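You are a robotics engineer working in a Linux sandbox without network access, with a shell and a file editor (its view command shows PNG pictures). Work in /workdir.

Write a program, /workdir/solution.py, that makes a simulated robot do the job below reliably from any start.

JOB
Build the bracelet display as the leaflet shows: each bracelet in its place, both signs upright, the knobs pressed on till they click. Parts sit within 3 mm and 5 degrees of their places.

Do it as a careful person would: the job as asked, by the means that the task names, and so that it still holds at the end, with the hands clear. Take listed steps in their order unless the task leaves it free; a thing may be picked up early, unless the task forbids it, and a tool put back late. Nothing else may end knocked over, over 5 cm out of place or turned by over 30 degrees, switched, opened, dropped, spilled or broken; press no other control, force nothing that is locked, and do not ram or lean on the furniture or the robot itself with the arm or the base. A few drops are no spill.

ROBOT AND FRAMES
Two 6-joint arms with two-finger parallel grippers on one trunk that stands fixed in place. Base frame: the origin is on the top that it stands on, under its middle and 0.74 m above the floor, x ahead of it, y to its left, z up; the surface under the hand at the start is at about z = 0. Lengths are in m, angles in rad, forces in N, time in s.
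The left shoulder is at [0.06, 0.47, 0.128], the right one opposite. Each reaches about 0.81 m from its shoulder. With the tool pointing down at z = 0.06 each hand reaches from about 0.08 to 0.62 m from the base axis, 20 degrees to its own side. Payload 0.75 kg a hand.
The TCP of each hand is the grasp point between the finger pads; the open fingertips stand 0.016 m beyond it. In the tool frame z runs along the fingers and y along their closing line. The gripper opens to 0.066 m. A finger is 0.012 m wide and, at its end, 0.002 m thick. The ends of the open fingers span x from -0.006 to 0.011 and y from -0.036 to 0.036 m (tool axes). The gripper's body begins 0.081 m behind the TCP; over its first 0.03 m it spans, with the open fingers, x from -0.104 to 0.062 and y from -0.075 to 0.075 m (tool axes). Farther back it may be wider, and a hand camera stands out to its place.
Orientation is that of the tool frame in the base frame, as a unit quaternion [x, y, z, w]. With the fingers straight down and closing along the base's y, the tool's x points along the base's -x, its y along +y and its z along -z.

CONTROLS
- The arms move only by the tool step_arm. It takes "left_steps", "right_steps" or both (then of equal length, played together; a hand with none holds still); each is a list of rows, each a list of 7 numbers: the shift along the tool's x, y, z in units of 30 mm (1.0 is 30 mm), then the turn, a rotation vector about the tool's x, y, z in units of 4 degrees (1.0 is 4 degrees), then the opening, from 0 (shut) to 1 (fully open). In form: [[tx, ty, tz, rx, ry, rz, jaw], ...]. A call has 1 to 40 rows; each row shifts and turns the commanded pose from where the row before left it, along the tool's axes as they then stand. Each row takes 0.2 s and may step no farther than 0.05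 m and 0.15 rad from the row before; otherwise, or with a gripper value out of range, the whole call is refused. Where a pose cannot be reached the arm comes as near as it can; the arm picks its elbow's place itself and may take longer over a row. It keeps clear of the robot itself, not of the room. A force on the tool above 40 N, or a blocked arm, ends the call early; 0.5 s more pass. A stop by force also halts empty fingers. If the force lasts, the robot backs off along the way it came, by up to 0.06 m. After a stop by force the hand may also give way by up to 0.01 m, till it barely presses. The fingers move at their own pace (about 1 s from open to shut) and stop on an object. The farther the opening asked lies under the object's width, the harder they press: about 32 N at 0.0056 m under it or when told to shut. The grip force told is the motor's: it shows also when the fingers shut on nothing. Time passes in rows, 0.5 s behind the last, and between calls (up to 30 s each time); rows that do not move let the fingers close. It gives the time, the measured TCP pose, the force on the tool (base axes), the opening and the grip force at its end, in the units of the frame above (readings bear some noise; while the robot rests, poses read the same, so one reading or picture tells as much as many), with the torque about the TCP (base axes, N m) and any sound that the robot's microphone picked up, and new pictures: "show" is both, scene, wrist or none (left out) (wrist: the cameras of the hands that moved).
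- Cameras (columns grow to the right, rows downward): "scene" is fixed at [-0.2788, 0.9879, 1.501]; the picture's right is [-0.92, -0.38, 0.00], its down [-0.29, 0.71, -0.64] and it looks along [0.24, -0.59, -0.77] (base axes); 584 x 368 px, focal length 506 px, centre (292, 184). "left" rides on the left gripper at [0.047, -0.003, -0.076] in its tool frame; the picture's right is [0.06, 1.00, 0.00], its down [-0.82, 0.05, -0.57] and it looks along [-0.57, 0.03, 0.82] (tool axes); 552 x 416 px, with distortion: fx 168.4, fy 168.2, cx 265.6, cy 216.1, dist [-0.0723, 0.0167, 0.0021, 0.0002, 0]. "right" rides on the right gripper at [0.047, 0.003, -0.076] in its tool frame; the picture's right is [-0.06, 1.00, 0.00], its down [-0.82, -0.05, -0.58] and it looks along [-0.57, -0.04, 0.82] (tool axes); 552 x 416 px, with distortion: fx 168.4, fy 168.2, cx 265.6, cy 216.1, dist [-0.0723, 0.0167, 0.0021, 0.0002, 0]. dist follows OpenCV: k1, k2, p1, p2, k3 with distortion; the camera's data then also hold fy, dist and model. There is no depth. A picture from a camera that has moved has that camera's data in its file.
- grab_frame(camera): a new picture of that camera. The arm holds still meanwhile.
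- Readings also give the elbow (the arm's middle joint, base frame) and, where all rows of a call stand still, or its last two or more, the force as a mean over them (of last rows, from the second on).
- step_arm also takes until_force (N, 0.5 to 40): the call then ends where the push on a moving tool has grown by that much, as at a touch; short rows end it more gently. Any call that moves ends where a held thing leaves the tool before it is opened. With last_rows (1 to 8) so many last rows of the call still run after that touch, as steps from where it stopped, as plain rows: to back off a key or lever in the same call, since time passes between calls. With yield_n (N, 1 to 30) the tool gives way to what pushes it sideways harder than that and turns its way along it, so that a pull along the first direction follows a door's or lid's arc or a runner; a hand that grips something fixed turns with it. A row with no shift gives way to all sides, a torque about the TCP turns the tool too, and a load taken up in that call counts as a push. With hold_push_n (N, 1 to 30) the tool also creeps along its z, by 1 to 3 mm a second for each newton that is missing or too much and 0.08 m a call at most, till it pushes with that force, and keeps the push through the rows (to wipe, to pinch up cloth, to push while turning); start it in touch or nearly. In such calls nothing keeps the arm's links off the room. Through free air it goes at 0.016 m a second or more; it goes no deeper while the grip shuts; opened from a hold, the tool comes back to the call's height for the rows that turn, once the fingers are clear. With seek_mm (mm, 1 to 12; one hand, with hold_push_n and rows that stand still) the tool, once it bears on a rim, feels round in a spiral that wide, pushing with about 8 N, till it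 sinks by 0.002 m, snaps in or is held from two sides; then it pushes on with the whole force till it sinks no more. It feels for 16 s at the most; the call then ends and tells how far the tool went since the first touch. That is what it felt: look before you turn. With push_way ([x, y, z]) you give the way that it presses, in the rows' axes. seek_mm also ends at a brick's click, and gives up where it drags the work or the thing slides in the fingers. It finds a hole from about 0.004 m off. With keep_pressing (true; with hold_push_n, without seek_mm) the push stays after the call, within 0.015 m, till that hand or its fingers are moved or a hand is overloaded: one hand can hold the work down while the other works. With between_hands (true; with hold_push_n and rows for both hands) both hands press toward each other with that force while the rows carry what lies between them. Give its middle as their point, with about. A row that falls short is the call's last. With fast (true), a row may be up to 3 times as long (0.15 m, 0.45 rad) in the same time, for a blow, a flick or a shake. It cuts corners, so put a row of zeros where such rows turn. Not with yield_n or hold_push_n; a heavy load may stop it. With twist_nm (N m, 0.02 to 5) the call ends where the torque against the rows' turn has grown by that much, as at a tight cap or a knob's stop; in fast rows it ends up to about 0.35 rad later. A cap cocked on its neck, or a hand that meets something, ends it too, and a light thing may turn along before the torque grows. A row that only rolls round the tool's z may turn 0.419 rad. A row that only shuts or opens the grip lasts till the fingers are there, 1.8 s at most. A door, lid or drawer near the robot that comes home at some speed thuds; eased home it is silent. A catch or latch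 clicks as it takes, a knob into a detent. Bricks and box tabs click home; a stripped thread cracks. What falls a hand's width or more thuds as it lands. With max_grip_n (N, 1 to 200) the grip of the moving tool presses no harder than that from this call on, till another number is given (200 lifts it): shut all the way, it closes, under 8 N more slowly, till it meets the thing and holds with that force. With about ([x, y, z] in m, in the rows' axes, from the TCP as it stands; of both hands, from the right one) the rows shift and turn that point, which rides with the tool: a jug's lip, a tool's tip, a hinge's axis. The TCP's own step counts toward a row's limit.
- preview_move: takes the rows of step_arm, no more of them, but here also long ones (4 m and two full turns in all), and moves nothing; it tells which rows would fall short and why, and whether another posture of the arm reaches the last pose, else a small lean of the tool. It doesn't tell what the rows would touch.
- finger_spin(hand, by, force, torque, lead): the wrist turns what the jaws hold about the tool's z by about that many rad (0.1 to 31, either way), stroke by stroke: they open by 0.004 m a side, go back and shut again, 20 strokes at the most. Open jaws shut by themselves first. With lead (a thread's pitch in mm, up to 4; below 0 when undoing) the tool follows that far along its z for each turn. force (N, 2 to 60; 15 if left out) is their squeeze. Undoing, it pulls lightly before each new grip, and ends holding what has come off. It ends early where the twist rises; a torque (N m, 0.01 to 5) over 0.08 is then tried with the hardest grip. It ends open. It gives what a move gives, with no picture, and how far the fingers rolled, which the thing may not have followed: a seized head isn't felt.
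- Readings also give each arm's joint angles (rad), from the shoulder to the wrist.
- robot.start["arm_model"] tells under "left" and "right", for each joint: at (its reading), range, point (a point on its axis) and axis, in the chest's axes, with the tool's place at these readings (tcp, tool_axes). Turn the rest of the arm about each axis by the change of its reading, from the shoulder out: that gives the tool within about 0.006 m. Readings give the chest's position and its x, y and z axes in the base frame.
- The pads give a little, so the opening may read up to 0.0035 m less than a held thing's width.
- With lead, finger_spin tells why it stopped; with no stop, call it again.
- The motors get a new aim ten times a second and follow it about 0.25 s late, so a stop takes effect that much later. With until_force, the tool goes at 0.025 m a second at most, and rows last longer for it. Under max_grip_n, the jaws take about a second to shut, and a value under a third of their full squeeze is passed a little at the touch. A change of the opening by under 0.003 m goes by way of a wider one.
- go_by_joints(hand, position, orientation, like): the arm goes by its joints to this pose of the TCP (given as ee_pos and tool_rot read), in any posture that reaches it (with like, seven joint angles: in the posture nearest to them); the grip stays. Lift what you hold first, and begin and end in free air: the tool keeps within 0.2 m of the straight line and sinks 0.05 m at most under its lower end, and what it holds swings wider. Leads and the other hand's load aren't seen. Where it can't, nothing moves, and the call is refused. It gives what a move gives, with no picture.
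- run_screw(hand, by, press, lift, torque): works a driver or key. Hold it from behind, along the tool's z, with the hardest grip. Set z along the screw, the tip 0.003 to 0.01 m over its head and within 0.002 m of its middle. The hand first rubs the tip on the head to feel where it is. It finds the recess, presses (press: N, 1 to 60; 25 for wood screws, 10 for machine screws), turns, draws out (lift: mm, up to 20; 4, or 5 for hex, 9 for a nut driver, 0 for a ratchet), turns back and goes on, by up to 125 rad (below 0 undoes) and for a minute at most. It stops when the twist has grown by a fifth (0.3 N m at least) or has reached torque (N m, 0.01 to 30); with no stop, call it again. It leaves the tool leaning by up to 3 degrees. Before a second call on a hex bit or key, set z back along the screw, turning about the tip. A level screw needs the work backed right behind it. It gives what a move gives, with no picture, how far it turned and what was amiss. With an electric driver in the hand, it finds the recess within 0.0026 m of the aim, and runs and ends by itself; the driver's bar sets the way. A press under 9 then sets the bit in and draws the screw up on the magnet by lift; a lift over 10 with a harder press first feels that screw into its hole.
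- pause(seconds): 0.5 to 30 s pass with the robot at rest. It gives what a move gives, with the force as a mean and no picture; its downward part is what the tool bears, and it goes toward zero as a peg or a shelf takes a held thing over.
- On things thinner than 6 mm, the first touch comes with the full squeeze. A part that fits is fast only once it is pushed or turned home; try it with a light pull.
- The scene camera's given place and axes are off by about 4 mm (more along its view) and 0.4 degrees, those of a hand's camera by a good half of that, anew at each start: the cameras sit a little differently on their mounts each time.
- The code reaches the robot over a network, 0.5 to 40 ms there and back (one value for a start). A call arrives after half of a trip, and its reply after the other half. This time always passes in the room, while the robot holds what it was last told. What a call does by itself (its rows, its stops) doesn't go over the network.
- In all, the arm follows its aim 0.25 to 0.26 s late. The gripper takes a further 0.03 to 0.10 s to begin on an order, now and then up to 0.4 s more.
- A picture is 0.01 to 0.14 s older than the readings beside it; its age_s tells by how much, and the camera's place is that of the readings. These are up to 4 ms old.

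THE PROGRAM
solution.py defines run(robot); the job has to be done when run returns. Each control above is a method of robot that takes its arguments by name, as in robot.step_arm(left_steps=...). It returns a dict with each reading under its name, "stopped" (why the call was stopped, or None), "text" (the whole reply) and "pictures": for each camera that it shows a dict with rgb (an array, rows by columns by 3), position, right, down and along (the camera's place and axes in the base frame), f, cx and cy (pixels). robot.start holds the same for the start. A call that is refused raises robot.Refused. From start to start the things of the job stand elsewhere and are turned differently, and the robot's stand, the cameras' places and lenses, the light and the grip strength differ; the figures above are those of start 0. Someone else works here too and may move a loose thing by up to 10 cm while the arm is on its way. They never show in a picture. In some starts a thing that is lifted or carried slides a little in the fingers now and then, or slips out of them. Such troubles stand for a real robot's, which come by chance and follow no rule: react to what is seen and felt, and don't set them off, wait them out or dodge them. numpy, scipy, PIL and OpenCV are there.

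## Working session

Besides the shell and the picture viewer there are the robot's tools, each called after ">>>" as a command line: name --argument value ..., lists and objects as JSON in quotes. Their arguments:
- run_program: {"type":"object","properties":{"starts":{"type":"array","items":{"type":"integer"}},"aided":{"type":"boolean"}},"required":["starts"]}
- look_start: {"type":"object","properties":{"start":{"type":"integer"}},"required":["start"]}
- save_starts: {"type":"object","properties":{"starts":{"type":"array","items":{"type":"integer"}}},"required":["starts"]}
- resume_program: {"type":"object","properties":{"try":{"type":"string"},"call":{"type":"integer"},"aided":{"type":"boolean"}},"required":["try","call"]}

Start 0 reads:
t: 0.0
left_ee_pos: [0.3372, 0.1091, 0.2577]
left_tool_rot: [0.001, 1.0, 0.006, -0.003]
left_contact_force: [0.4, 0.8, 0.2]
left_ft_torque: [-0.01, -0.03, 0.0]
left_grip_width: 0.0657
left_gripper_force: 0.1
left_joint angles: [0.916, 0.382, 0.0, 0.942, 0.0, 1.833, 0.913]
left_elbow: [0.1623, 0.3393, 0.384]
right_ee_pos: [0.3693, -0.1965, 0.2171]
right_tool_rot: [-0.001, 1.0, -0.004, -0.004]
right_contact_force: [-0.3, -0.2, -1.4]
right_ft_torque: [-0.02, 0.0, -0.02]
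right_grip_width: 0.066
right_gripper_force: 0.2
right_joint angles: [0.724, 0.192, 0.0, 1.361, -0.002, 1.602, 0.723]
right_elbow: [0.1458, -0.3937, 0.4131]
chest position: [-0.0001, 0.0001, 0.1278]
chest axes: [[1.0, 0.0, 0.0], [0.0, 1.0, 0.0], [0.0, 0.0, 1.0]]
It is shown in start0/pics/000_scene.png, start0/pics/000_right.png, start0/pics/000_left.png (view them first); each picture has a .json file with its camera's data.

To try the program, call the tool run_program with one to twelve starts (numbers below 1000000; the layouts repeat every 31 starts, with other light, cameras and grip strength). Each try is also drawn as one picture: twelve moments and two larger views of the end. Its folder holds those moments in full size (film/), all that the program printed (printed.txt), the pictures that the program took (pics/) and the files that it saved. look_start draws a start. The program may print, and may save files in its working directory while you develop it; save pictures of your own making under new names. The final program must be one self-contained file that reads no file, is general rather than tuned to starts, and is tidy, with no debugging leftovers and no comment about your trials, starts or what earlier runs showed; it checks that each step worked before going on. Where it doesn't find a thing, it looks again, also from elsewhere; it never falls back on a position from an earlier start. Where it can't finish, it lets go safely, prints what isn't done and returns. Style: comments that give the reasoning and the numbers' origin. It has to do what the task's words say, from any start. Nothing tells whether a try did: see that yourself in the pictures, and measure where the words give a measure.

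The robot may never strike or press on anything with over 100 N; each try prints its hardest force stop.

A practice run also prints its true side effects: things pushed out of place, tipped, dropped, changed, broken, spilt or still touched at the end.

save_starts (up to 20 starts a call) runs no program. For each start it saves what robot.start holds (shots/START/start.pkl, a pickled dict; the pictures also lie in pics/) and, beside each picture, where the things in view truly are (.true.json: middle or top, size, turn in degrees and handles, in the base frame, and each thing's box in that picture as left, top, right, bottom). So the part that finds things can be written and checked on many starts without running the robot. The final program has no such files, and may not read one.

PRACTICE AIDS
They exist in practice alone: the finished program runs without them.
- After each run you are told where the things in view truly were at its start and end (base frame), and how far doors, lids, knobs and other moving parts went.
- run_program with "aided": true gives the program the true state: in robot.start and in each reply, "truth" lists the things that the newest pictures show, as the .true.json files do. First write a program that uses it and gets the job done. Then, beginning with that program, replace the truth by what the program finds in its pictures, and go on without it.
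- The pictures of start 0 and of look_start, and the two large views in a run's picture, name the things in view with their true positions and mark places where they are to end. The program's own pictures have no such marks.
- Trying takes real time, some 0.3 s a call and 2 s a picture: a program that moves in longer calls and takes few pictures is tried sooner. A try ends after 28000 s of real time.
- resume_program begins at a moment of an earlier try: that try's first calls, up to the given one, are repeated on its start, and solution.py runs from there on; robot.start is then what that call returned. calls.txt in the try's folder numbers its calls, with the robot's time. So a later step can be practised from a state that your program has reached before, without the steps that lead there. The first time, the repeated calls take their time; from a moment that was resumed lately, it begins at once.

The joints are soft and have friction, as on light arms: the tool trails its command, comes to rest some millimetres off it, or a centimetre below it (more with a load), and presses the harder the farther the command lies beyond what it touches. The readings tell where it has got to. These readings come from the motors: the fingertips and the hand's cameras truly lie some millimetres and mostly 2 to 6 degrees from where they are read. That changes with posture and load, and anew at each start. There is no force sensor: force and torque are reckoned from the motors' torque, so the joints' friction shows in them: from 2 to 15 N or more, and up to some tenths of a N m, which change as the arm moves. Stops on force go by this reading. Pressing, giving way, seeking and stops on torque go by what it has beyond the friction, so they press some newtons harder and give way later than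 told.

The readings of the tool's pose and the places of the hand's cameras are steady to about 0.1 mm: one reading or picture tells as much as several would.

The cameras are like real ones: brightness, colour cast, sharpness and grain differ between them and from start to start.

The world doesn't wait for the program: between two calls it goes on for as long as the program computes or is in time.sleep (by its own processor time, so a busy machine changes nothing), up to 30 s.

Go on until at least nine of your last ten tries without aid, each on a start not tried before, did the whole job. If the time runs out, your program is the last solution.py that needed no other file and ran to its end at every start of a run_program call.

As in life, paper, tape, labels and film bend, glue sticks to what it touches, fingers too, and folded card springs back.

```bash
cd /workdir; ls -laR . | head -50; nproc; free -g; python3 -V; pip list 2>/dev/null | head -50
```

```text
.:
total 16
drwxr-xr-x  4 agent agent 4096 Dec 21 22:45 .
drwxr-xr-x 22 root  root  4096 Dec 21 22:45 ..
drwxr-xr-x  2 agent agent 4096 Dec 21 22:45 pics
drwxr-xr-x  3 agent agent 4096 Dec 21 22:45 start0

./pics:
total 8
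drwxr-xr-x 2 agent agent 4096 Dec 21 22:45 .
drwxr-xr-x 4 agent agent 4096 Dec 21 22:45 ..

./start0:
total 12
drwxr-xr-x 3 agent agent 4096 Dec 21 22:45 .
drwxr-xr-x 4 agent agent 4096 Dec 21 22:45 ..
drwxr-xr-x 2 agent agent 4096 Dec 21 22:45 pics

./start0/pics:
total 924
drwxr-xr-x 2 agent agent   4096 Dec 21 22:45 .
drwxr-xr-x 3 agent agent   4096 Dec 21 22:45 ..
-rw-r--r-- 1 agent agent    275 Jan  1  1970 000_left.json
-rw-r--r-- 1 agent agent 303653 Jan  1  1970 000_left.png
-rw-r--r-- 1 agent agent    279 Jan  1  1970 000_right.json
-rw-r--r-- 1 agent agent 294449 Jan  1  1970 000_right.png
-rw-r--r-- 1 agent agent    195 Jan  1  1970 000_scene.json
-rw-r--r-- 1 agent agent 320509 Jan  1  1970 000_scene.png
2
               total        used        free      shared  buff/cache   available
Mem:               3           0           3           0           0           3
Swap:              0           0           0
Python 3.13.15
```

View /workdir/start0/pics/000_scene.png

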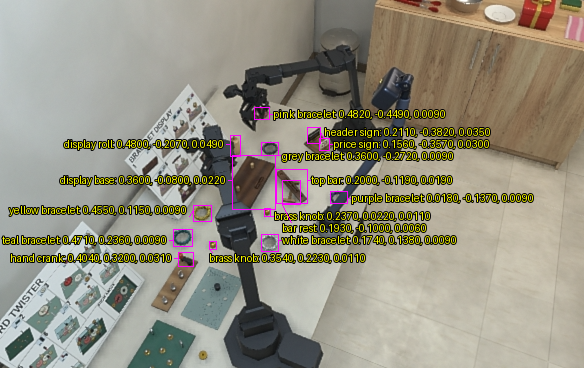

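View /workdir/start0/pics/000_right.png

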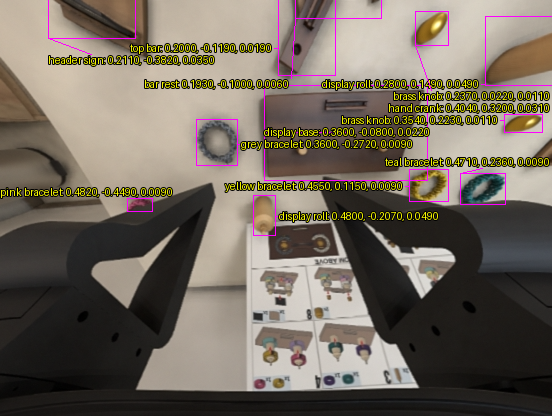

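View /workdir/start0/pics/000_left.png

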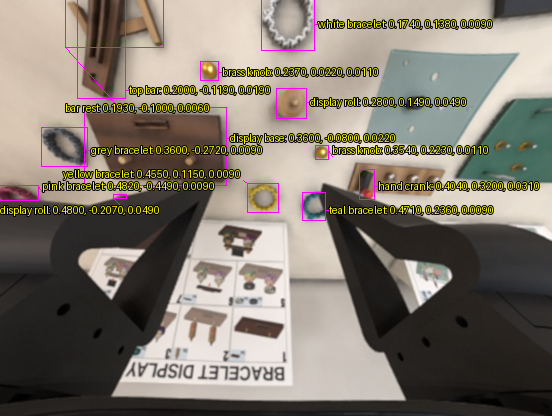

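>>> save_starts --starts '[0,1,2,3,4,5,6,7,8,9,10,11,12,13,14,15]'

```text
shots/0: start.pkl, pics/000_scene.true.json, pics/000_right.true.json, pics/000_left.true.json
shots/1: start.pkl, pics/000_scene.true.json, pics/000_right.true.json, pics/000_left.true.json
shots/2: start.pkl, pics/000_scene.true.json, pics/000_right.true.json, pics/000_left.true.json
shots/3: start.pkl, pics/000_scene.true.json, pics/000_right.true.json, pics/000_left.true.json
shots/4: start.pkl, pics/000_scene.true.json, pics/000_right.true.json, pics/000_left.true.json
shots/5: start.pkl, pics/000_scene.true.json, pics/000_right.true.json, pics/000_left.true.json
shots/6: start.pkl, pics/000_scene.true.json, pics/000_right.true.json, pics/000_left.true.json
shots/7: start.pkl, pics/000_scene.true.json, pics/000_right.true.json, pics/000_left.true.json
shots/8: start.pkl, pics/000_scene.true.json, pics/000_right.true.json, pics/000_left.true.json
shots/9: start.pkl, pics/000_scene.true.json, pics/000_right.true.json, pics/000_left.true.json
shots/10: start.pkl, pics/000_scene.true.json, pics/000_right.true.json, pics/000_left.true.json
shots/11: start.pkl, pics/000_scene.true.json, pics/000_right.true.json, pics/000_left.true.json
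shots/12: start.pkl, pics/000_scene.true.json, pics/000_right.true.json, pics/000_left.true.json
shots/13: start.pkl, pics/000_scene.true.json, pics/000_right.true.json, pics/000_left.true.json
shots/14: start.pkl, pics/000_scene.true.json, pics/000_right.true.json, pics/000_left.true.json
shots/15: start.pkl, pics/000_scene.true.json, pics/000_right.true.json, pics/000_left.true.json
```

```bash
cd /workdir; ls -R shots/0; cat shots/0/pics/000_scene.true.json; echo; cat shots/0/pics/000_right.true.json; python3 -c "
import pickle,pprint
s=pickle.load(open('shots/0/start.pkl','rb'))
for k,v in s.items():
    if k=='pictures':
        for c,d in v.items(): print(c,{a:(b.shape if a=='rgb' else b) for a,b in d.items()})
    else: print(k); pprint.pprint(v)
"
```

```text
shots/0:
pics
start.pkl

shots/0/pics:
000_left.json
000_left.png
000_left.true.json
000_right.json
000_right.png
000_right.true.json
000_scene.json
000_scene.png
000_scene.true.json
{"time_s": 0.0, "things": [{"name": "display base", "centre": [0.36, -0.08, 0.022], "size": [0.23, 0.12, 0.044], "yaw": -90.0, "tilt": 0, "foot_top_z": [0.0, 0.044], "box": [232, 155, 275, 209]}, {"name": "display roll", "centre": [0.28, 0.149, 0.049], "size": [0.036, 0.036, 0.097], "yaw": 65.0, "tilt": 0, "foot_top_z": [0.0, 0.097]}, {"name": "display roll", "centre": [0.48, -0.207, 0.049], "size": [0.036, 0.036, 0.097], "yaw": -15.0, "tilt": 0, "foot_top_z": [0.0, 0.097], "box": [230, 135, 240, 156]}, {"name": "purple bracelet", "centre": [0.018, -0.137, 0.009], "size": [0.07, 0.064, 0.018], "yaw": -16.0, "tilt": 0, "foot_top_z": [0.0, 0.018], "box": [330, 191, 347, 203]}, {"name": "teal bracelet", "centre": [0.471, 0.236, 0.009], "size": [0.07, 0.064, 0.018], "yaw": -14.0, "tilt": 0, "foot_top_z": [0.0, 0.018], "box": [173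, 229, 192, 246]}, {"name": "pink bracelet", "centre": [0.482, -0.449, 0.009], "size": [0.07, 0.064, 0.018], "yaw": 26.0, "tilt": 0, "foot_top_z": [0.0, 0.018], "box": [254, 107, 269, 119]}, {"name": "yellow bracelet", "centre": [0.455, 0.115, 0.009], "size": [0.07, 0.064, 0.018], "yaw": -117.0, "tilt": 0, "foot_top_z": [0.0, 0.018], "box": [193, 205, 211, 221]}, {"name": "white bracelet", "centre": [0.174, 0.138, 0.009], "size": [0.07, 0.064, 0.018], "yaw": -90.0, "tilt": 0, "foot_top_z": [0.0, 0.018], "box": [261, 234, 278, 251]}, {"name": "grey bracelet", "centre": [0.36, -0.272, 0.009], "size": [0.07, 0.064, 0.018], "yaw": 23.0, "tilt": 0, "foot_top_z": [0.0, 0.018], "box": [261, 142, 278, 155]}, {"name": "top bar", "centre": [0.2, -0.119, 0.019], "size": [0.164, 0.028, 0.019], "yaw": 149.0, "tilt": 8, "foot_top_z": [0.0, 0.037], "box": [276, 169, 307, 203]}, {"name": "header sign", "centre": [0.211, -0.382, 0.035], "size": [0.07, 0.003, 0.05], "yaw": -115.0, "tilt": 0, "foot_top_z": [0.01, 0.06], "box": [307, 127, 320, 143]}, {"name": "price sign", "centre": [0.156, -0.357, 0.03], "size": [0.05, 0.003, 0.04], "yaw": -115.0, "tilt": 0, "foot_top_z": [0.01, 0.05], "box": [319, 138, 329, 150]}, {"name": "brass knob", "centre": [0.354, 0.223, 0.011], "size": [0.022, 0.022, 0.021], "yaw": -119.0, "tilt": 0, "foot_top_z": [0.0, 0.021], "box": [209, 241, 216, 249]}, {"name": "brass knob", "centre": [0.237, 0.022, 0.011], "size": [0.022, 0.022, 0.021], "yaw": 61.0, "tilt": 0, "foot_top_z": [0.0, 0.021], "box": [264, 208, 270, 216]}, {"name": "bar rest", "centre": [0.193, -0.1, 0.006], "size": [0.1, 0.05, 0.012], "yaw": -78.0, "tilt": 0, "foot_top_z": [0.0, 0.012], "box": [282, 180, 300, 204]}, {"name": "hand crank", "centre": [0.404, 0.32, 0.031], "size": [0.046, 0.018, 0.046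], "yaw": -180.0, "tilt": 0, "foot_top_z": [0.008, 0.054], "box": [178, 252, 193, 266]}]}
{"time_s": 0.0, "things": [{"name": "display base", "centre": [0.36, -0.08, 0.022], "size": [0.23, 0.12, 0.044], "yaw": -90.0, "tilt": 0, "foot_top_z": [0.0, 0.044], "box": [264, 85, 427, 180]}, {"name": "display roll", "centre": [0.28, 0.149, 0.049], "size": [0.036, 0.036, 0.097], "yaw": 65.0, "tilt": 0, "foot_top_z": [0.0, 0.097], "box": [485, 16, 592, 85]}, {"name": "display roll", "centre": [0.48, -0.207, 0.049], "size": [0.036, 0.036, 0.097], "yaw": -15.0, "tilt": 0, "foot_top_z": [0.0, 0.097], "box": [253, 195, 275, 235]}, {"name": "purple bracelet", "centre": [0.018, -0.137, 0.009], "size": [0.07, 0.064, 0.018], "yaw": -16.0, "tilt": 0, "foot_top_z": [0.0, 0.018]}, {"name": "teal bracelet", "centre": [0.471, 0.236, 0.009], "size": [0.07, 0.064, 0.018], "yaw": -14.0, "tilt": 0, "foot_top_z": [0.0, 0.018], "box": [460, 173, 505, 204]}, {"name": "pink bracelet", "centre": [0.482, -0.449, 0.009], "size": [0.07, 0.064, 0.018], "yaw": 26.0, "tilt": 0, "foot_top_z": [0.0, 0.018], "box": [127, 198, 152, 211]}, {"name": "yellow bracelet", "centre": [0.455, 0.115, 0.009], "size": [0.07, 0.064, 0.018], "yaw": -117.0, "tilt": 0, "foot_top_z": [0.0, 0.018], "box": [409, 169, 448, 201]}, {"name": "white bracelet", "centre": [0.174, 0.138, 0.009], "size": [0.07, 0.064, 0.018], "yaw": -90.0, "tilt": 0, "foot_top_z": [0.0, 0.018]}, {"name": "grey bracelet", "centre": [0.36, -0.272, 0.009], "size": [0.07, 0.064, 0.018], "yaw": 23.0, "tilt": 0, "foot_top_z": [0.0, 0.018], "box": [196, 119, 237, 165]}, {"name": "top bar", "centre": [0.2, -0.119, 0.019], "size": [0.164, 0.028, 0.019], "yaw": 149.0, "tilt": 8, "foot_top_z": [0.0, 0.037], "box": [278, -1, 335, 75]}, {"name": "header sign", "centre":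 [0.211, -0.382, 0.035], "size": [0.07, 0.003, 0.05], "yaw": -115.0, "tilt": 0, "foot_top_z": [0.01, 0.06], "box": [48, -11, 135, 38]}, {"name": "price sign", "centre": [0.156, -0.357, 0.03], "size": [0.05, 0.003, 0.04], "yaw": -115.0, "tilt": 0, "foot_top_z": [0.01, 0.05]}, {"name": "brass knob", "centre": [0.354, 0.223, 0.011], "size": [0.022, 0.022, 0.021], "yaw": -119.0, "tilt": 0, "foot_top_z": [0.0, 0.021], "box": [504, 114, 542, 132]}, {"name": "brass knob", "centre": [0.237, 0.022, 0.011], "size": [0.022, 0.022, 0.021], "yaw": 61.0, "tilt": 0, "foot_top_z": [0.0, 0.021], "box": [415, 11, 448, 45]}, {"name": "bar rest", "centre": [0.193, -0.1, 0.006], "size": [0.1, 0.05, 0.012], "yaw": -78.0, "tilt": 0, "foot_top_z": [0.0, 0.012], "box": [295, -1, 381, 18]}, {"name": "hand crank", "centre": [0.404, 0.32, 0.031], "size": [0.046, 0.018, 0.046], "yaw": -180.0, "tilt": 0, "foot_top_z": [0.008, 0.054], "box": [560, 140, 568, 168]}]}stopped
None
text
('t: 0.0\n'
 'left_ee_pos: [0.3372, 0.1091, 0.2577]\n'
 'left_tool_rot: [0.001, 1.0, 0.006, -0.003]\n'
 'left_contact_force: [0.4, 0.8, 0.2]\n'
 'left_ft_torque: [-0.01, -0.03, 0.0]\n'
 'left_grip_width: 0.0657\n'
 'left_gripper_force: 0.1\n'
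 'left_joint angles: [0.916, 0.382, 0.0, 0.942, 0.0, 1.833, 0.913]\n'
 'left_elbow: [0.1623, 0.3393, 0.384]\n'
 'right_ee_pos: [0.3693, -0.1965, 0.2171]\n'
 'right_tool_rot: [-0.001, 1.0, -0.004, -0.004]\n'
 'right_contact_force: [-0.3, -0.2, -1.4]\n'
 'right_ft_torque: [-0.02, 0.0, -0.02]\n'
 'right_grip_width: 0.066\n'
 'right_gripper_force: 0.2\n'
 'right_joint angles: [0.724, 0.192, 0.0, 1.361, -0.002, 1.602, 0.723]\n'
 'right_elbow: [0.1458, -0.3937, 0.4131]\n'
 'chest position: [-0.0001, 0.0001, 0.1278]\n'
 'chest axes: [[1.0, 0.0, 0.0], [0.0, 1.0, 0.0], [0.0, 0.0, 1.0]]')
t
0.0
left_ee_pos
[0.3372, 0.1091, 0.2577]
left_tool_rot
[0.001, 1.0, 0.006, -0.003]
left_contact_force
[0.4, 0.8, 0.2]
left_ft_torque
[-0.01, -0.03, 0.0]
left_grip_width
0.0657
left_gripper_force
0.1
left_joint angles
[0.916, 0.382, 0.0, 0.942, 0.0, 1.833, 0.913]
left_elbow
[0.1623, 0.3393, 0.384]
right_ee_pos
[0.3693, -0.1965, 0.2171]
right_tool_rot
[-0.001, 1.0, -0.004, -0.004]
right_contact_force
[-0.3, -0.2, -1.4]
right_ft_torque
[-0.02, 0.0, -0.02]
right_grip_width
0.066
right_gripper_force
0.2
right_joint angles
[0.724, 0.192, 0.0, 1.361, -0.002, 1.602, 0.723]
right_elbow
[0.1458, -0.3937, 0.4131]
chest position
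[-0.0001, 0.0001, 0.1278]
chest axes
[[1.0, 0.0, 0.0], [0.0, 1.0, 0.0], [0.0, 0.0, 1.0]]
scene {'position': array([-0.2788,  0.9879,  1.501 ]), 'right': array([-0.9241, -0.3821,  0.    ]), 'down': array([-0.2948,  0.7132, -0.636 ]), 'along': array([ 0.243 , -0.5877, -0.7717]), 'f': 505.5, 'cx': 292.0, 'cy': 184.0, 'age_s': 0.1, 'rgb': (368, 584, 3)}
right {'position': array([ 0.3235, -0.1936,  0.2929]), 'right': array([ 0.0573,  0.9983, -0.0097]), 'down': array([ 0.8219, -0.0416,  0.5681]), 'along': array([ 0.5668, -0.0405, -0.8228]), 'f': 168.4, 'cx': 265.6, 'cy': 216.1, 'fy': 168.2, 'dist': array([-0.0723,  0.0167,  0.0021,  0.0002,  0.    ]), 'model': 'radial', 'age_s': 0.095, 'rgb': (416, 552, 3)}
left {'position': array([0.2917, 0.1047, 0.3336]), 'right': array([-0.0598,  0.9981,  0.0126]), 'down': array([0.8213, 0.042 , 0.5689]), 'along': array([ 0.5673,  0.0443, -0.8223]), 'f': 168.4, 'cx': 265.6, 'cy': 216.1, 'fy': 168.2, 'dist': array([-0.0723,  0.0167,  0.0021,  0.0002,  0.    ]), 'model': 'radial', 'age_s': 0.089, 'rgb': (416, 552, 3)}
arm_model
{'left': {'at': [0.91612, 0.38205, 0.0, 0.94178, -0.00087, 1.83225, 0.91333],
          'axis': [[0.0, 0.0, -1.0],
                   [0.7932, 0.6089, 0.0],
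                   [0.0, 0.0, 0.0],
                   [0.7932, 0.6089, 0.0],
                   [-0.5904, 0.7692, -0.2445],
                   [0.7931, 0.6091, 0.0008],
                   [0.0082, -0.012, 0.9999]],
          'point': [[0.06, 0.47, -0.048],
                    [0.06, 0.47, 0.0],
                    [0.06, 0.47, 0.0],
                    [0.1617, 0.3375, 0.2562],
                    [0.2798, 0.1836, 0.3051],
                    [0.3389, 0.1067, 0.3296],
                    [0.338, 0.108, 0.2248]],
          'range': [[-3.05433, 3.05433],
                    [-1.81514, 1.22173],
                    [0.0, 0.0],
                    [0.03491, 3.10669],
                    [-3.05433, 3.05433],
                    [-1.8326, 2.19911],
                    [-3.05433, 3.05433]],
          'slides': [False, False, False, False, False, False, False],
          'tcp': [0.3373, 0.1091, 0.1298],
          'tool_axes': [[-1.0, 0.0017, 0.0074],
                        [0.0018, 0.9999, 0.012],
                        [-0.0074, 0.012, -0.9999]]},
 'right': {'at': [0.72466, 0.19129, 0.0, 1.36083, -0.00087, 1.60256, 0.72274],
           'axis': [[0.0, 0.0, 1.0],
                    [-0.6629, 0.7487, 0.0],
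                    [0.0, 0.0, 0.0],
                    [-0.6629, 0.7487, 0.0],
                    [0.7486, 0.6628, 0.0187],
                    [-0.6629, 0.7487, -0.0009],
                    [-0.0091, -0.0093, -0.9999]],
           'point': [[0.06, -0.47, -0.048],
                     [0.06, -0.47, 0.0],
                     [0.06, -0.47, 0.0],
                     [0.1465, -0.3935, 0.2832],
                     [0.2962, -0.2609, 0.287],
                     [0.371, -0.1946, 0.2889],
                     [0.3701, -0.1956, 0.1841]],
           'range': [[-3.05433, 3.05433],
                     [-1.81514, 1.22173],
                     [0.0, 0.0],
                     [0.03491, 3.10669],
                     [-3.05433, 3.05433],
                     [-1.8326, 2.19911],
                     [-3.05433, 3.05433]],
           'slides': [False, False, False, False, False, False, False],
           'tcp': [0.3693, -0.1965, 0.0891],
           'tool_axes': [[-1.0, -0.0011, 0.0083],
                         [-0.0011, 1.0, -0.0093],
                         [-0.0083, -0.0093, -0.9999]]}}
```

>>> save_starts --starts '[16,17,18,19,20,21,22,23,24,25,26,27,28,29,30]'

```text
shots/16: start.pkl, pics/000_scene.true.json, pics/000_right.true.json, pics/000_left.true.json
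shots/17: start.pkl, pics/000_scene.true.json, pics/000_right.true.json, pics/000_left.true.json
shots/18: start.pkl, pics/000_scene.true.json, pics/000_right.true.json, pics/000_left.true.json
shots/19: start.pkl, pics/000_scene.true.json, pics/000_right.true.json, pics/000_left.true.json
shots/20: start.pkl, pics/000_scene.true.json, pics/000_right.true.json, pics/000_left.true.json
shots/21: start.pkl, pics/000_scene.true.json, pics/000_right.true.json, pics/000_left.true.json
shots/22: start.pkl, pics/000_scene.true.json, pics/000_right.true.json, pics/000_left.true.json
shots/23: start.pkl, pics/000_scene.true.json, pics/000_right.true.json, pics/000_left.true.json
shots/24: start.pkl, pics/000_scene.true.json, pics/000_right.true.json, pics/000_left.true.json
shots/25: start.pkl, pics/000_scene.true.json, pics/000_right.true.json, pics/000_left.true.json
shots/26: start.pkl, pics/000_scene.true.json, pics/000_right.true.json, pics/000_left.true.json
shots/27: start.pkl, pics/000_scene.true.json, pics/000_right.true.json, pics/000_left.true.json
shots/28: start.pkl, pics/000_scene.true.json, pics/000_right.true.json, pics/000_left.true.json
shots/29: start.pkl, pics/000_scene.true.json, pics/000_right.true.json, pics/000_left.true.json
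shots/30: start.pkl, pics/000_scene.true.json, pics/000_right.true.json, pics/000_left.true.json
```

```bash
cd /workdir; mkdir -p tmp; cat > mont.py <<'E'
import sys, cv2, numpy as np
def mont(files, out, cols=2, scale=1.0, crop=None, label=True):
    ims=[]
    for f in files:
        im=cv2.imread(f) if isinstance(f,str) else f
        if crop: im=im[crop[1]:crop[3],crop[0]:crop[2]]
        im=cv2.resize(im,None,fx=scale,fy=scale,interpolation=cv2.INTER_CUBIC if scale>1 else cv2.INTER_AREA)
        if label and isinstance(f,str): cv2.putText(im,'/'.join(f.split('/')[-3:]).replace('pics/',''),(3,12),0,0.4,(0,0,255),1)
        ims.append(im)
    h=max(i.shape[0] for i in ims); w=max(i.shape[1] for i in ims)
    rows=(len(ims)+cols-1)//cols
    M=np.zeros((rows*h,cols*w,3),np.uint8)
    for k,i in enumerate(ims): M[k//cols*h:k//cols*h+i.shape[0],k%cols*w:k%cols*w+i.shape[1]]=i
    cv2.imwrite(out,M)
if __name__=='__main__':
    mont(sys.argv[4:],sys.argv[1],int(sys.argv[2]),float(sys.argv[3]))
E
python3 mont.py tmp/a.png 3 1 shots/{0,1,2,3,4,5,6,7,8}/pics/000_scene.png
python3 - <<'E'
import json,glob
for s in range(31):
    d={}
    t=json.load(open(f'shots/{s}/pics/000_scene.true.json'))['things']
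    print(s, '; '.join(f"{x['name'].replace('bracelet','b').replace('display ','')} {x['centre'][0]:.2f},{x['centre'][1]:.2f},{x['yaw']:.0f}" for x in t))
E
```

```text
0 base 0.36,-0.08,-90; roll 0.28,0.15,65; roll 0.48,-0.21,-15; purple b 0.02,-0.14,-16; teal b 0.47,0.24,-14; pink b 0.48,-0.45,26; yellow b 0.46,0.12,-117; white b 0.17,0.14,-90; grey b 0.36,-0.27,23; top bar 0.20,-0.12,149; header sign 0.21,-0.38,-115; price sign 0.16,-0.36,-115; brass knob 0.35,0.22,-119; brass knob 0.24,0.02,61; bar rest 0.19,-0.10,-78; hand crank 0.40,0.32,-180
1 base 0.36,-0.08,-90; roll 0.33,0.10,-128; roll 0.40,-0.49,-115; purple b 0.20,-0.21,177; teal b 0.15,0.12,76; pink b 0.31,-0.27,80; yellow b 0.36,0.24,-69; white b 0.46,0.11,-1; grey b 0.26,-0.47,-71; top bar 0.16,-0.04,94; header sign 0.20,-0.33,-113; price sign 0.14,-0.31,-113; brass knob 0.52,0.17,114; brass knob 0.47,0.03,40; hand crank 0.40,0.32,-180; bar rest 0.20,-0.09,-66
2 base 0.36,-0.08,-90; roll 0.37,0.21,172; roll 0.47,-0.10,64; purple b 0.07,-0.25,64; teal b 0.17,0.09,51; pink b 0.19,-0.21,-85; yellow b 0.50,0.21,-175; white b 0.42,0.10,-105; grey b 0.34,-0.27,3; top bar 0.15,-0.10,-17; header sign 0.27,-0.39,-102; price sign 0.21,-0.38,-102; brass knob 0.30,0.24,-178; brass knob 0.19,0.19,84; hand crank 0.40,0.32,-180; bar rest 0.18,-0.06,-69
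3 base 0.33,-0.09,-84; roll 0.22,0.22,-112; roll 0.40,-0.26,-112; purple b 0.33,-0.43,-174; teal b 0.08,0.12,-17; pink b 0.05,-0.22,-169; yellow b 0.42,0.24,167; white b 0.18,0.09,-127; grey b 0.21,-0.28,164; top bar 0.15,-0.14,-169; header sign 0.24,-0.40,-66; price sign 0.18,-0.42,-66; brass knob 0.10,0.02,-13; brass knob 0.14,0.00,83; leaflet 0.58,-0.12,-89; bar rest 0.16,-0.09,-92
4 base 0.36,-0.08,-90; roll 0.45,0.22,-43; roll 0.50,-0.41,95; purple b 0.40,-0.41,94; teal b 0.21,0.06,73; pink b 0.41,-0.26,-167; yellow b 0.46,0.10,123; white b 0.14,0.21,43; grey b 0.21,-0.21,23; top bar 0.47,-0.10,71; header sign 0.30,-0.38,-79; price sign 0.24,-0.40,-79; brass knob 0.32,0.14,57; brass knob 0.13,0.03,-180; hand crank 0.40,0.32,-180; bar rest 0.21,-0.08,-90
5 base 0.30,-0.08,-92; roll 0.49,0.25,133; roll 0.42,-0.11,60; purple b 0.03,-0.24,112; teal b 0.16,-0.20,-133; pink b 0.35,-0.33,-142; yellow b 0.39,0.15,24; white b 0.14,0.07,112; grey b 0.38,-0.46,-118; top bar 0.11,0.21,41; header sign 0.23,-0.34,-99; price sign 0.17,-0.34,-99; brass knob 0.08,-0.01,-74; brass knob 0.41,-0.04,46; hand crank 0.35,0.32,-180; leaflet 0.58,-0.07,-92
6 base 0.39,-0.05,-125; roll 0.49,0.24,49; roll 0.41,-0.46,-138; purple b 0.05,-0.17,36; teal b 0.10,0.25,-94; pink b 0.46,-0.29,-7; yellow b 0.33,0.16,-12; white b 0.23,0.16,92; grey b 0.29,-0.26,105; top bar 0.10,0.07,-98; header sign 0.20,-0.36,-82; price sign 0.14,-0.36,-82; brass knob 0.45,0.14,46; brass knob 0.13,-0.05,96; hand crank 0.40,0.32,-180; cord hook 0.39,0.38,-90
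7 base 0.41,-0.09,-107; roll 0.50,0.26,-56; roll 0.27,-0.48,51; purple b 0.25,-0.19,24; teal b 0.20,0.16,90; pink b 0.45,-0.40,-76; yellow b 0.43,0.16,-9; white b 0.32,0.15,44; grey b 0.42,-0.30,162; top bar 0.19,-0.01,-3; header sign 0.24,-0.36,-95; price sign 0.18,-0.36,-95; brass knob 0.48,0.08,172; brass knob 0.13,0.16,38; bar rest 0.20,-0.07,-105; hand crank 0.40,0.32,-180
8 base 0.40,-0.12,-112; roll 0.36,0.20,-88; roll 0.04,-0.31,-103; purple b 0.11,-0.17,67; teal b 0.11,0.06,-84; pink b 0.55,-0.34,33; yellow b 0.34,0.10,-166; white b 0.23,0.09,56; grey b 0.33,-0.36,162; top bar 0.18,-0.06,-174; header sign 0.21,-0.29,-89; price sign 0.15,-0.29,-89; brass knob 0.39,0.27,82; brass knob 0.13,0.13,70; hand crank 0.40,0.32,-180; bar rest 0.21,-0.08,-90
9 base 0.35,-0.08,-90; roll 0.47,-0.04,-99; roll 0.35,-0.29,-13; purple b 0.06,-0.23,154; teal b 0.16,0.08,-148; pink b 0.47,-0.18,-88; yellow b 0.02,0.14,149; white b 0.30,0.18,-116; grey b 0.19,-0.45,105; top bar 0.18,-0.12,158; header sign 0.26,-0.26,-101; price sign 0.20,-0.25,-101; brass knob 0.43,0.12,-74; brass knob 0.41,0.24,-84; sign holder 0.23,-0.26,-101; hand crank 0.40,0.32,-180
10 base 0.39,-0.07,1; roll 0.47,0.25,-164; roll 0.45,-0.36,-96; purple b 0.09,-0.33,113; teal b 0.20,0.08,-43; pink b 0.38,-0.21,-46; yellow b 0.47,0.10,-96; white b 0.36,0.10,-128; grey b 0.36,-0.34,-66; top bar 0.16,-0.10,-91; header sign 0.27,-0.30,-93; price sign 0.21,-0.30,-93; brass knob 0.14,0.26,-119; brass knob 0.26,0.18,55; sign holder 0.24,-0.30,-93; hand crank 0.40,0.32,-180
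11 base 0.36,-0.13,-90; roll 0.46,-0.14,-11; roll 0.33,-0.32,-158; purple b 0.14,-0.25,109; teal b 0.39,0.15,125; pink b 0.40,-0.32,93; yellow b 0.26,0.06,34; white b 0.08,-0.13,-169; grey b 0.39,-0.46,151; top bar 0.21,-0.13,-90; header sign 0.24,-0.40,-100; price sign 0.18,-0.39,-100; brass knob 0.46,0.01,-18; brass knob 0.27,-0.05,6; bar rest 0.21,-0.13,-90; hand crank 0.40,0.27,-180
12 base 0.38,-0.14,-175; roll 0.07,-0.12,-176; roll 0.20,-0.46,99; purple b 0.10,-0.34,-167; teal b 0.26,0.01,-107; pink b 0.37,-0.29,-48; yellow b 0.45,0.00,70; white b 0.51,0.11,97; grey b 0.38,-0.48,-19; top bar 0.12,0.08,-12; header sign 0.26,-0.36,-96; price sign 0.20,-0.35,-96; brass knob 0.34,0.07,74; brass knob 0.33,0.01,-162; hand crank 0.40,0.22,-180; cord hook 0.39,0.28,-90
13 base 0.38,-0.08,-90; roll 0.16,0.24,173; roll 0.45,-0.40,126; purple b 0.06,-0.25,1; teal b 0.14,0.06,-118; pink b 0.45,-0.27,178; yellow b 0.43,0.12,-4; white b 0.31,0.12,26; grey b 0.33,-0.27,31; top bar 0.12,-0.11,-120; header sign 0.26,-0.38,-70; price sign 0.20,-0.40,-70; brass knob 0.43,0.25,4; brass knob 0.28,0.22,-139; bar rest 0.19,-0.15,-61; sign holder 0.23,-0.39,-70
14 base 0.34,-0.08,-94; roll 0.47,0.10,95; roll 0.46,-0.05,171; purple b 0.10,-0.21,-97; teal b 0.20,0.02,26; pink b 0.45,-0.27,121; yellow b 0.36,0.17,177; white b 0.58,0.20,-44; grey b 0.41,-0.43,-159; top bar 0.20,-0.15,-91; header sign 0.34,-0.31,-114; price sign 0.28,-0.29,-114; brass knob 0.12,-0.04,134; brass knob 0.41,0.09,158; sign holder 0.31,-0.30,-114; hand crank 0.40,0.32,-180
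15 base 0.34,-0.08,-86; roll 0.09,0.09,143; roll 0.48,-0.10,-152; purple b 0.20,-0.25,48; teal b 0.13,0.28,113; pink b 0.47,-0.20,101; yellow b 0.29,0.19,27; white b 0.48,0.18,169; grey b 0.35,-0.34,101; top bar 0.17,0.01,100; header sign 0.24,-0.36,-84; price sign 0.18,-0.37,-84; brass knob 0.38,0.20,-83; brass knob 0.44,0.01,-142; bar rest 0.20,-0.02,-77; hand crank 0.40,0.32,-180
16 base 0.34,-0.09,-90; roll 0.39,0.18,-175; roll 0.48,-0.06,32; purple b 0.14,-0.28,3; teal b 0.38,0.10,154; pink b 0.41,-0.34,10; yellow b 0.55,0.21,167; white b 0.21,0.23,-133; grey b 0.09,-0.12,-1; top bar 0.18,0.07,-148; header sign 0.29,-0.36,-79; price sign 0.23,-0.37,-79; brass knob 0.33,0.17,-153; brass knob 0.47,0.04,-77; hand crank 0.40,0.32,-180; bar rest 0.21,-0.08,-90
17 base 0.35,-0.08,-88; roll 0.14,0.24,-130; roll 0.47,-0.07,142; purple b 0.34,-0.45,-148; teal b 0.33,0.12,143; pink b 0.54,-0.36,125; yellow b 0.13,0.14,-119; white b 0.44,0.18,-87; grey b 0.17,-0.27,-155; top bar 0.13,-0.10,47; header sign 0.34,-0.31,-58; price sign 0.29,-0.34,-58; brass knob 0.48,0.10,153; brass knob 0.16,0.02,54; sign holder 0.32,-0.33,-58; bar rest 0.17,-0.08,-103
18 base 0.35,-0.08,-90; roll 0.42,0.23,-150; roll 0.47,-0.08,-40; purple b 0.11,-0.30,-154; teal b 0.14,0.06,-80; pink b 0.41,-0.25,101; yellow b 0.45,0.10,-19; white b 0.27,0.14,-107; grey b 0.23,-0.25,-179; top bar 0.13,-0.09,-70; header sign 0.30,-0.36,-91; price sign 0.24,-0.36,-91; brass knob 0.11,0.12,9; brass knob 0.24,0.05,-159; bar rest 0.20,-0.09,-99; sign holder 0.27,-0.36,-91
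19 base 0.37,-0.07,-86; roll 0.28,0.26,98; roll 0.48,-0.11,165; purple b 0.48,-0.38,44; teal b 0.08,0.09,-108; pink b 0.47,-0.27,-82; yellow b 0.20,0.16,-26; white b 0.23,0.06,163; grey b 0.23,-0.42,-141; top bar 0.12,-0.09,-68; header sign 0.33,-0.27,-81; price sign 0.27,-0.27,-81; brass knob 0.39,0.18,35; brass knob 0.32,0.14,-180; sign holder 0.30,-0.27,-81; bar rest 0.21,-0.08,-90
20 base 0.34,-0.08,-85; roll 0.34,0.24,-62; roll 0.41,-0.43,-6; purple b 0.14,-0.20,-145; teal b 0.17,0.04,142; pink b 0.44,-0.27,4; yellow b 0.46,0.10,-18; white b 0.31,0.13,23; grey b 0.33,-0.26,29; top bar 0.46,-0.06,-94; header sign 0.35,-0.38,-81; price sign 0.29,-0.39,-81; brass knob 0.47,0.18,145; brass knob 0.13,-0.06,-103; bar rest 0.21,-0.08,-90; hand crank 0.40,0.32,-180
21 base 0.40,-0.09,-91; roll 0.33,0.09,125; roll 0.50,-0.31,19; purple b 0.24,-0.20,153; teal b 0.07,0.10,102; pink b 0.39,-0.46,86; yellow b 0.42,0.10,-19; white b 0.19,0.06,153; grey b 0.40,-0.28,180; top bar 0.11,-0.10,-95; header sign 0.30,-0.33,-119; price sign 0.25,-0.30,-119; brass knob 0.47,0.18,-153; brass knob 0.19,0.24,-26; bar rest 0.21,-0.08,-90; hand crank 0.40,0.32,-180
22 base 0.37,-0.08,-89; roll 0.33,0.21,-69; roll 0.24,-0.40,-21; purple b 0.40,-0.44,147; teal b 0.09,-0.09,-173; pink b 0.45,-0.33,156; yellow b 0.52,0.18,63; white b 0.22,0.12,-39; grey b 0.34,-0.27,8; top bar 0.26,-0.05,-75; header sign 0.20,-0.27,-99; price sign 0.14,-0.26,-99; brass knob 0.48,-0.01,-40; brass knob 0.23,0.24,-109; bar rest 0.23,-0.09,-76; sign holder 0.17,-0.26,-99
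23 base 0.34,-0.08,-91; roll 0.14,0.23,-14; roll 0.45,-0.10,163; purple b 0.09,-0.23,-25; teal b 0.22,0.04,0; pink b 0.45,-0.27,21; yellow b 0.41,0.11,65; white b 0.28,0.14,-6; grey b 0.39,-0.44,59; top bar 0.13,-0.09,-85; header sign 0.29,-0.37,-117; price sign 0.24,-0.34,-117; brass knob 0.15,0.08,151; brass knob 0.21,0.15,28; sign holder 0.26,-0.36,-117; bar rest 0.21,-0.08,-90
24 base 0.32,-0.10,-90; roll 0.48,0.04,23; roll 0.25,-0.42,-122; purple b 0.14,-0.25,69; teal b 0.17,0.12,-130; pink b 0.47,-0.27,-101; yellow b 0.49,0.20,-19; white b 0.37,0.12,47; grey b 0.36,-0.43,92; top bar 0.12,-0.08,121; header sign 0.33,-0.30,-72; price sign 0.27,-0.32,-72; brass knob 0.46,-0.05,64; brass knob 0.17,0.20,-90; bar rest 0.18,-0.08,-98; leaflet 0.63,-0.08,-90
25 base 0.35,-0.10,-92; roll 0.39,0.24,-72; roll 0.57,-0.40,162; purple b 0.13,-0.23,158; teal b 0.06,0.10,-166; pink b 0.47,-0.20,-75; yellow b 0.39,0.09,26; white b 0.24,0.09,-88; grey b 0.42,-0.36,-61; top bar 0.16,-0.03,-38; header sign 0.26,-0.40,-107; price sign 0.20,-0.38,-107; brass knob 0.41,0.18,162; brass knob 0.31,0.27,133; bar rest 0.17,-0.02,-89; leaflet 0.63,-0.10,-89
26 base 0.34,-0.09,-91; roll 0.43,0.08,-123; roll 0.20,-0.27,164; purple b 0.09,-0.24,-144; teal b 0.10,0.24,-139; pink b 0.48,-0.30,-3; yellow b 0.51,0.23,61; white b 0.04,0.11,-100; grey b 0.28,-0.29,-78; top bar 0.12,-0.06,-127; header sign 0.37,-0.40,-85; price sign 0.31,-0.40,-85; brass knob 0.24,0.16,-65; brass knob 0.37,0.22,-49; bar rest 0.17,-0.08,-116; hand crank 0.40,0.32,-180
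27 base 0.35,-0.03,85; roll 0.27,0.20,-77; roll 0.24,-0.19,147; purple b 0.13,-0.21,21; teal b 0.17,0.14,115; pink b 0.38,-0.33,-8; yellow b 0.57,0.18,1; white b 0.40,0.21,-178; grey b 0.52,-0.34,5; top bar 0.13,-0.02,-44; header sign 0.22,-0.37,-72; price sign 0.16,-0.39,-72; brass knob 0.49,-0.08,-77; brass knob 0.47,0.08,158; bar rest 0.22,-0.07,-71; hand crank 0.40,0.32,-180
28 base 0.33,-0.18,-93; roll 0.29,0.15,-35; roll 0.28,-0.50,-148; purple b 0.53,-0.49,21; teal b 0.19,0.00,108; pink b 0.47,-0.26,-81; yellow b 0.47,0.04,-159; white b 0.33,0.04,95; grey b 0.39,-0.40,13; top bar 0.13,-0.20,101; header sign 0.18,-0.38,-120; price sign 0.12,-0.34,-120; brass knob 0.24,0.10,-110; brass knob 0.23,-0.07,1; hand crank 0.40,0.22,-180; bar rest 0.21,-0.18,-90
29 base 0.37,-0.08,-89; roll 0.22,0.21,88; roll 0.37,-0.48,-40; purple b 0.23,-0.23,-58; teal b 0.14,0.09,-72; pink b 0.38,-0.29,44; yellow b 0.41,0.11,-6; white b 0.31,0.17,-22; grey b 0.11,-0.26,-9; top bar 0.16,-0.03,-2; header sign 0.29,-0.36,-90; price sign 0.23,-0.36,-90; brass knob 0.22,0.05,-174; brass knob 0.06,0.06,-9; sign holder 0.26,-0.36,-90; hand crank 0.40,0.32,-180
30 base 0.38,-0.09,-99; roll 0.43,0.26,-14; roll 0.21,-0.43,80; purple b 0.10,-0.33,-69; teal b 0.13,-0.01,178; pink b 0.35,-0.30,171; yellow b 0.43,0.13,111; white b 0.26,0.22,-83; grey b 0.58,-0.42,-164; top bar 0.22,-0.10,80; header sign 0.26,-0.31,-92; price sign 0.20,-0.31,-92; brass knob 0.08,0.05,141; brass knob 0.36,0.11,62; bar rest 0.23,-0.14,-70; sign holder 0.23,-0.31,-92
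```

View /workdir/tmp/a.png

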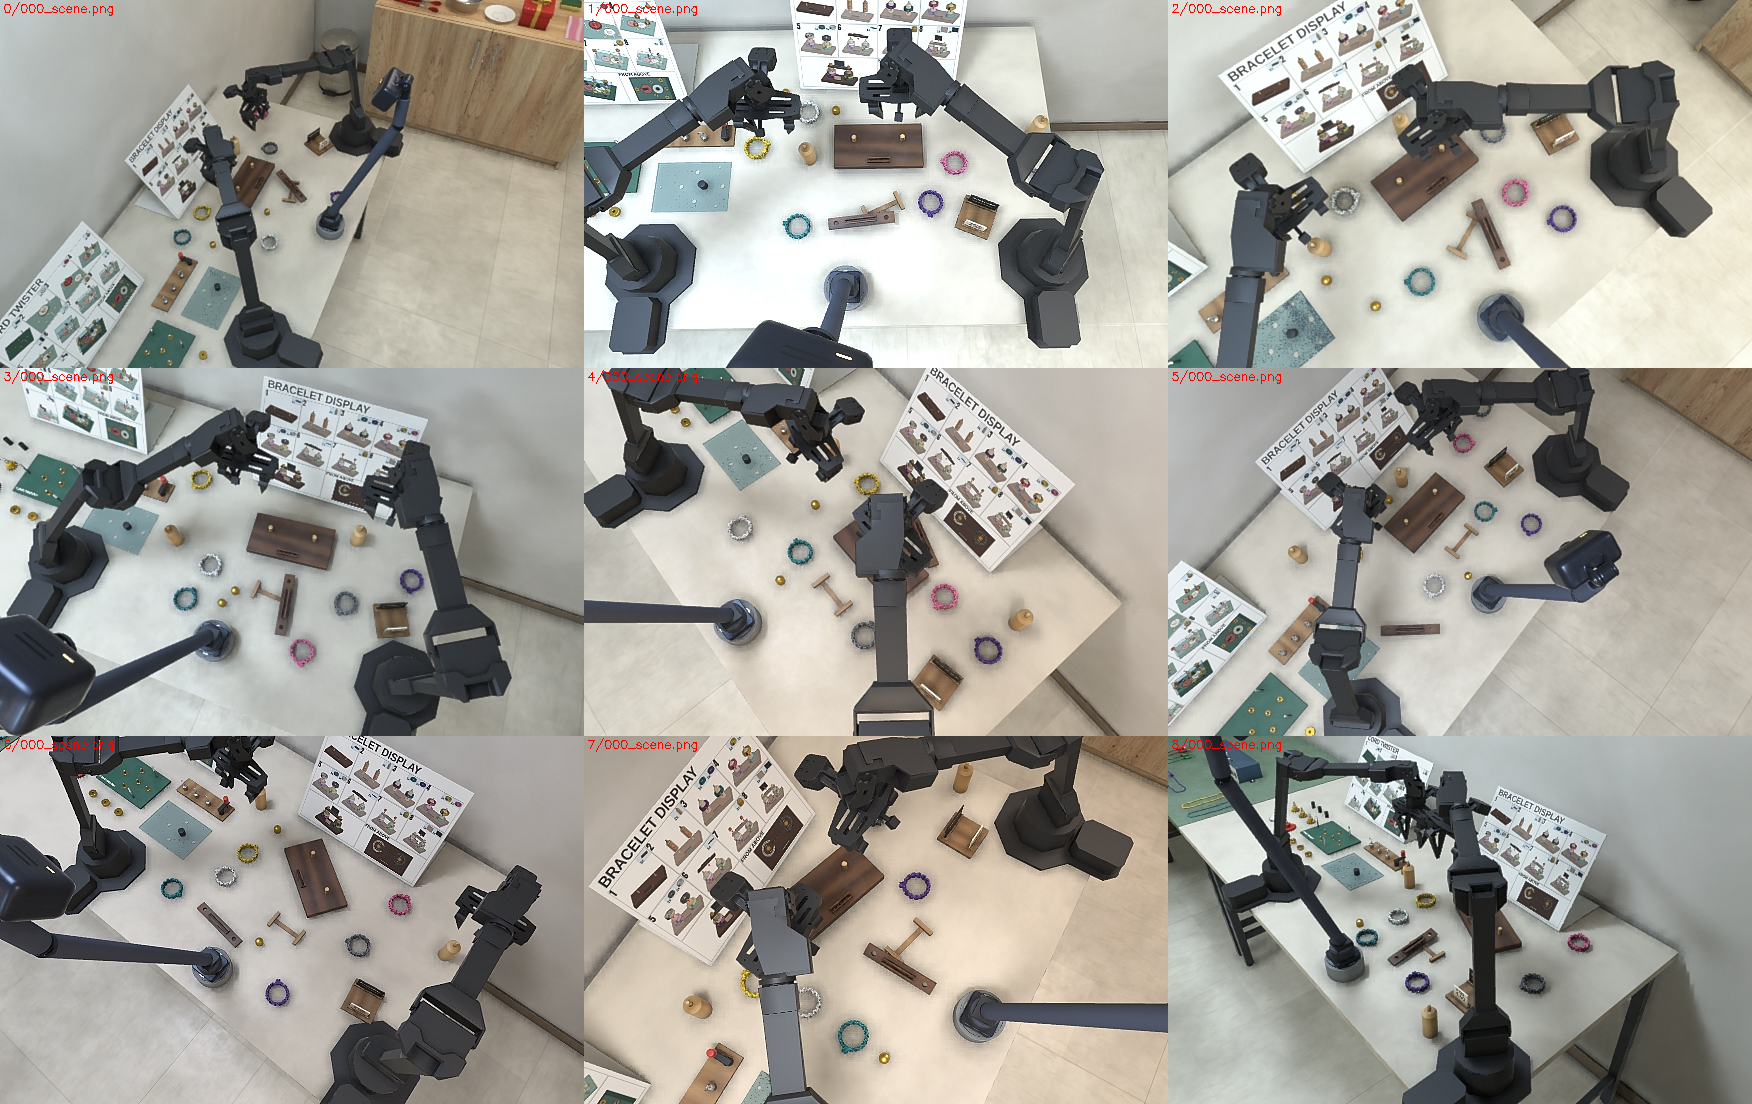

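>>> look_start --start 1

```text
t: 0.0
left_ee_pos: [0.3216, 0.1491, 0.2169]
left_tool_rot: [0.001, 1.0, 0.004, -0.004]
left_contact_force: [-0.6, 0.1, 1.1]
left_ft_torque: [0.0, 0.03, -0.01]
left_grip_width: 0.066
left_gripper_force: 0.0
left_joint angles: [0.887, 0.195, 0.0, 1.356, 0.0, 1.602, 0.885]
left_elbow: [0.1326, 0.3816, 0.4101]
right_ee_pos: [0.3319, -0.1238, 0.2529]
right_tool_rot: [-0.001, 1.0, -0.005, -0.004]
right_contact_force: [-0.2, 0.0, 0.7]
right_ft_torque: [-0.04, -0.02, -0.01]
right_grip_width: 0.0659
right_gripper_force: 0.0
right_joint angles: [0.904, 0.311, 0.0, 1.068, 0.002, 1.777, 0.902]
right_elbow: [0.1548, -0.3506, 0.3952]
chest position: [-0.0, 0.0, 0.128]
chest axes: [[1.0, 0.0004, 0.0], [-0.0004, 1.0, 0.0], [0.0, 0.0, 1.0]]
pictures: runs/003_start1/pics/000_scene.png, runs/003_start1/pics/000_right.png, runs/003_start1/pics/000_left.png
```

```bash
cd /workdir; python3 - <<'E'
import cv2
from mont import mont
a=cv2.imread('shots/4/pics/000_scene.png')
mont([a[0:210,280:500]],'tmp/a.png',1,5)
E
python3 mont.py tmp/b.png 3 1 shots/{1,2,3}/pics/000_left.png shots/{1,2,3}/pics/000_right.png; ls -R runs | head -30
```

```text
runs:
003_start1

runs/003_start1:
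pics

runs/003_start1/pics:
000_left.json
000_left.png
000_right.json
000_right.png
000_scene.json
000_scene.png
```

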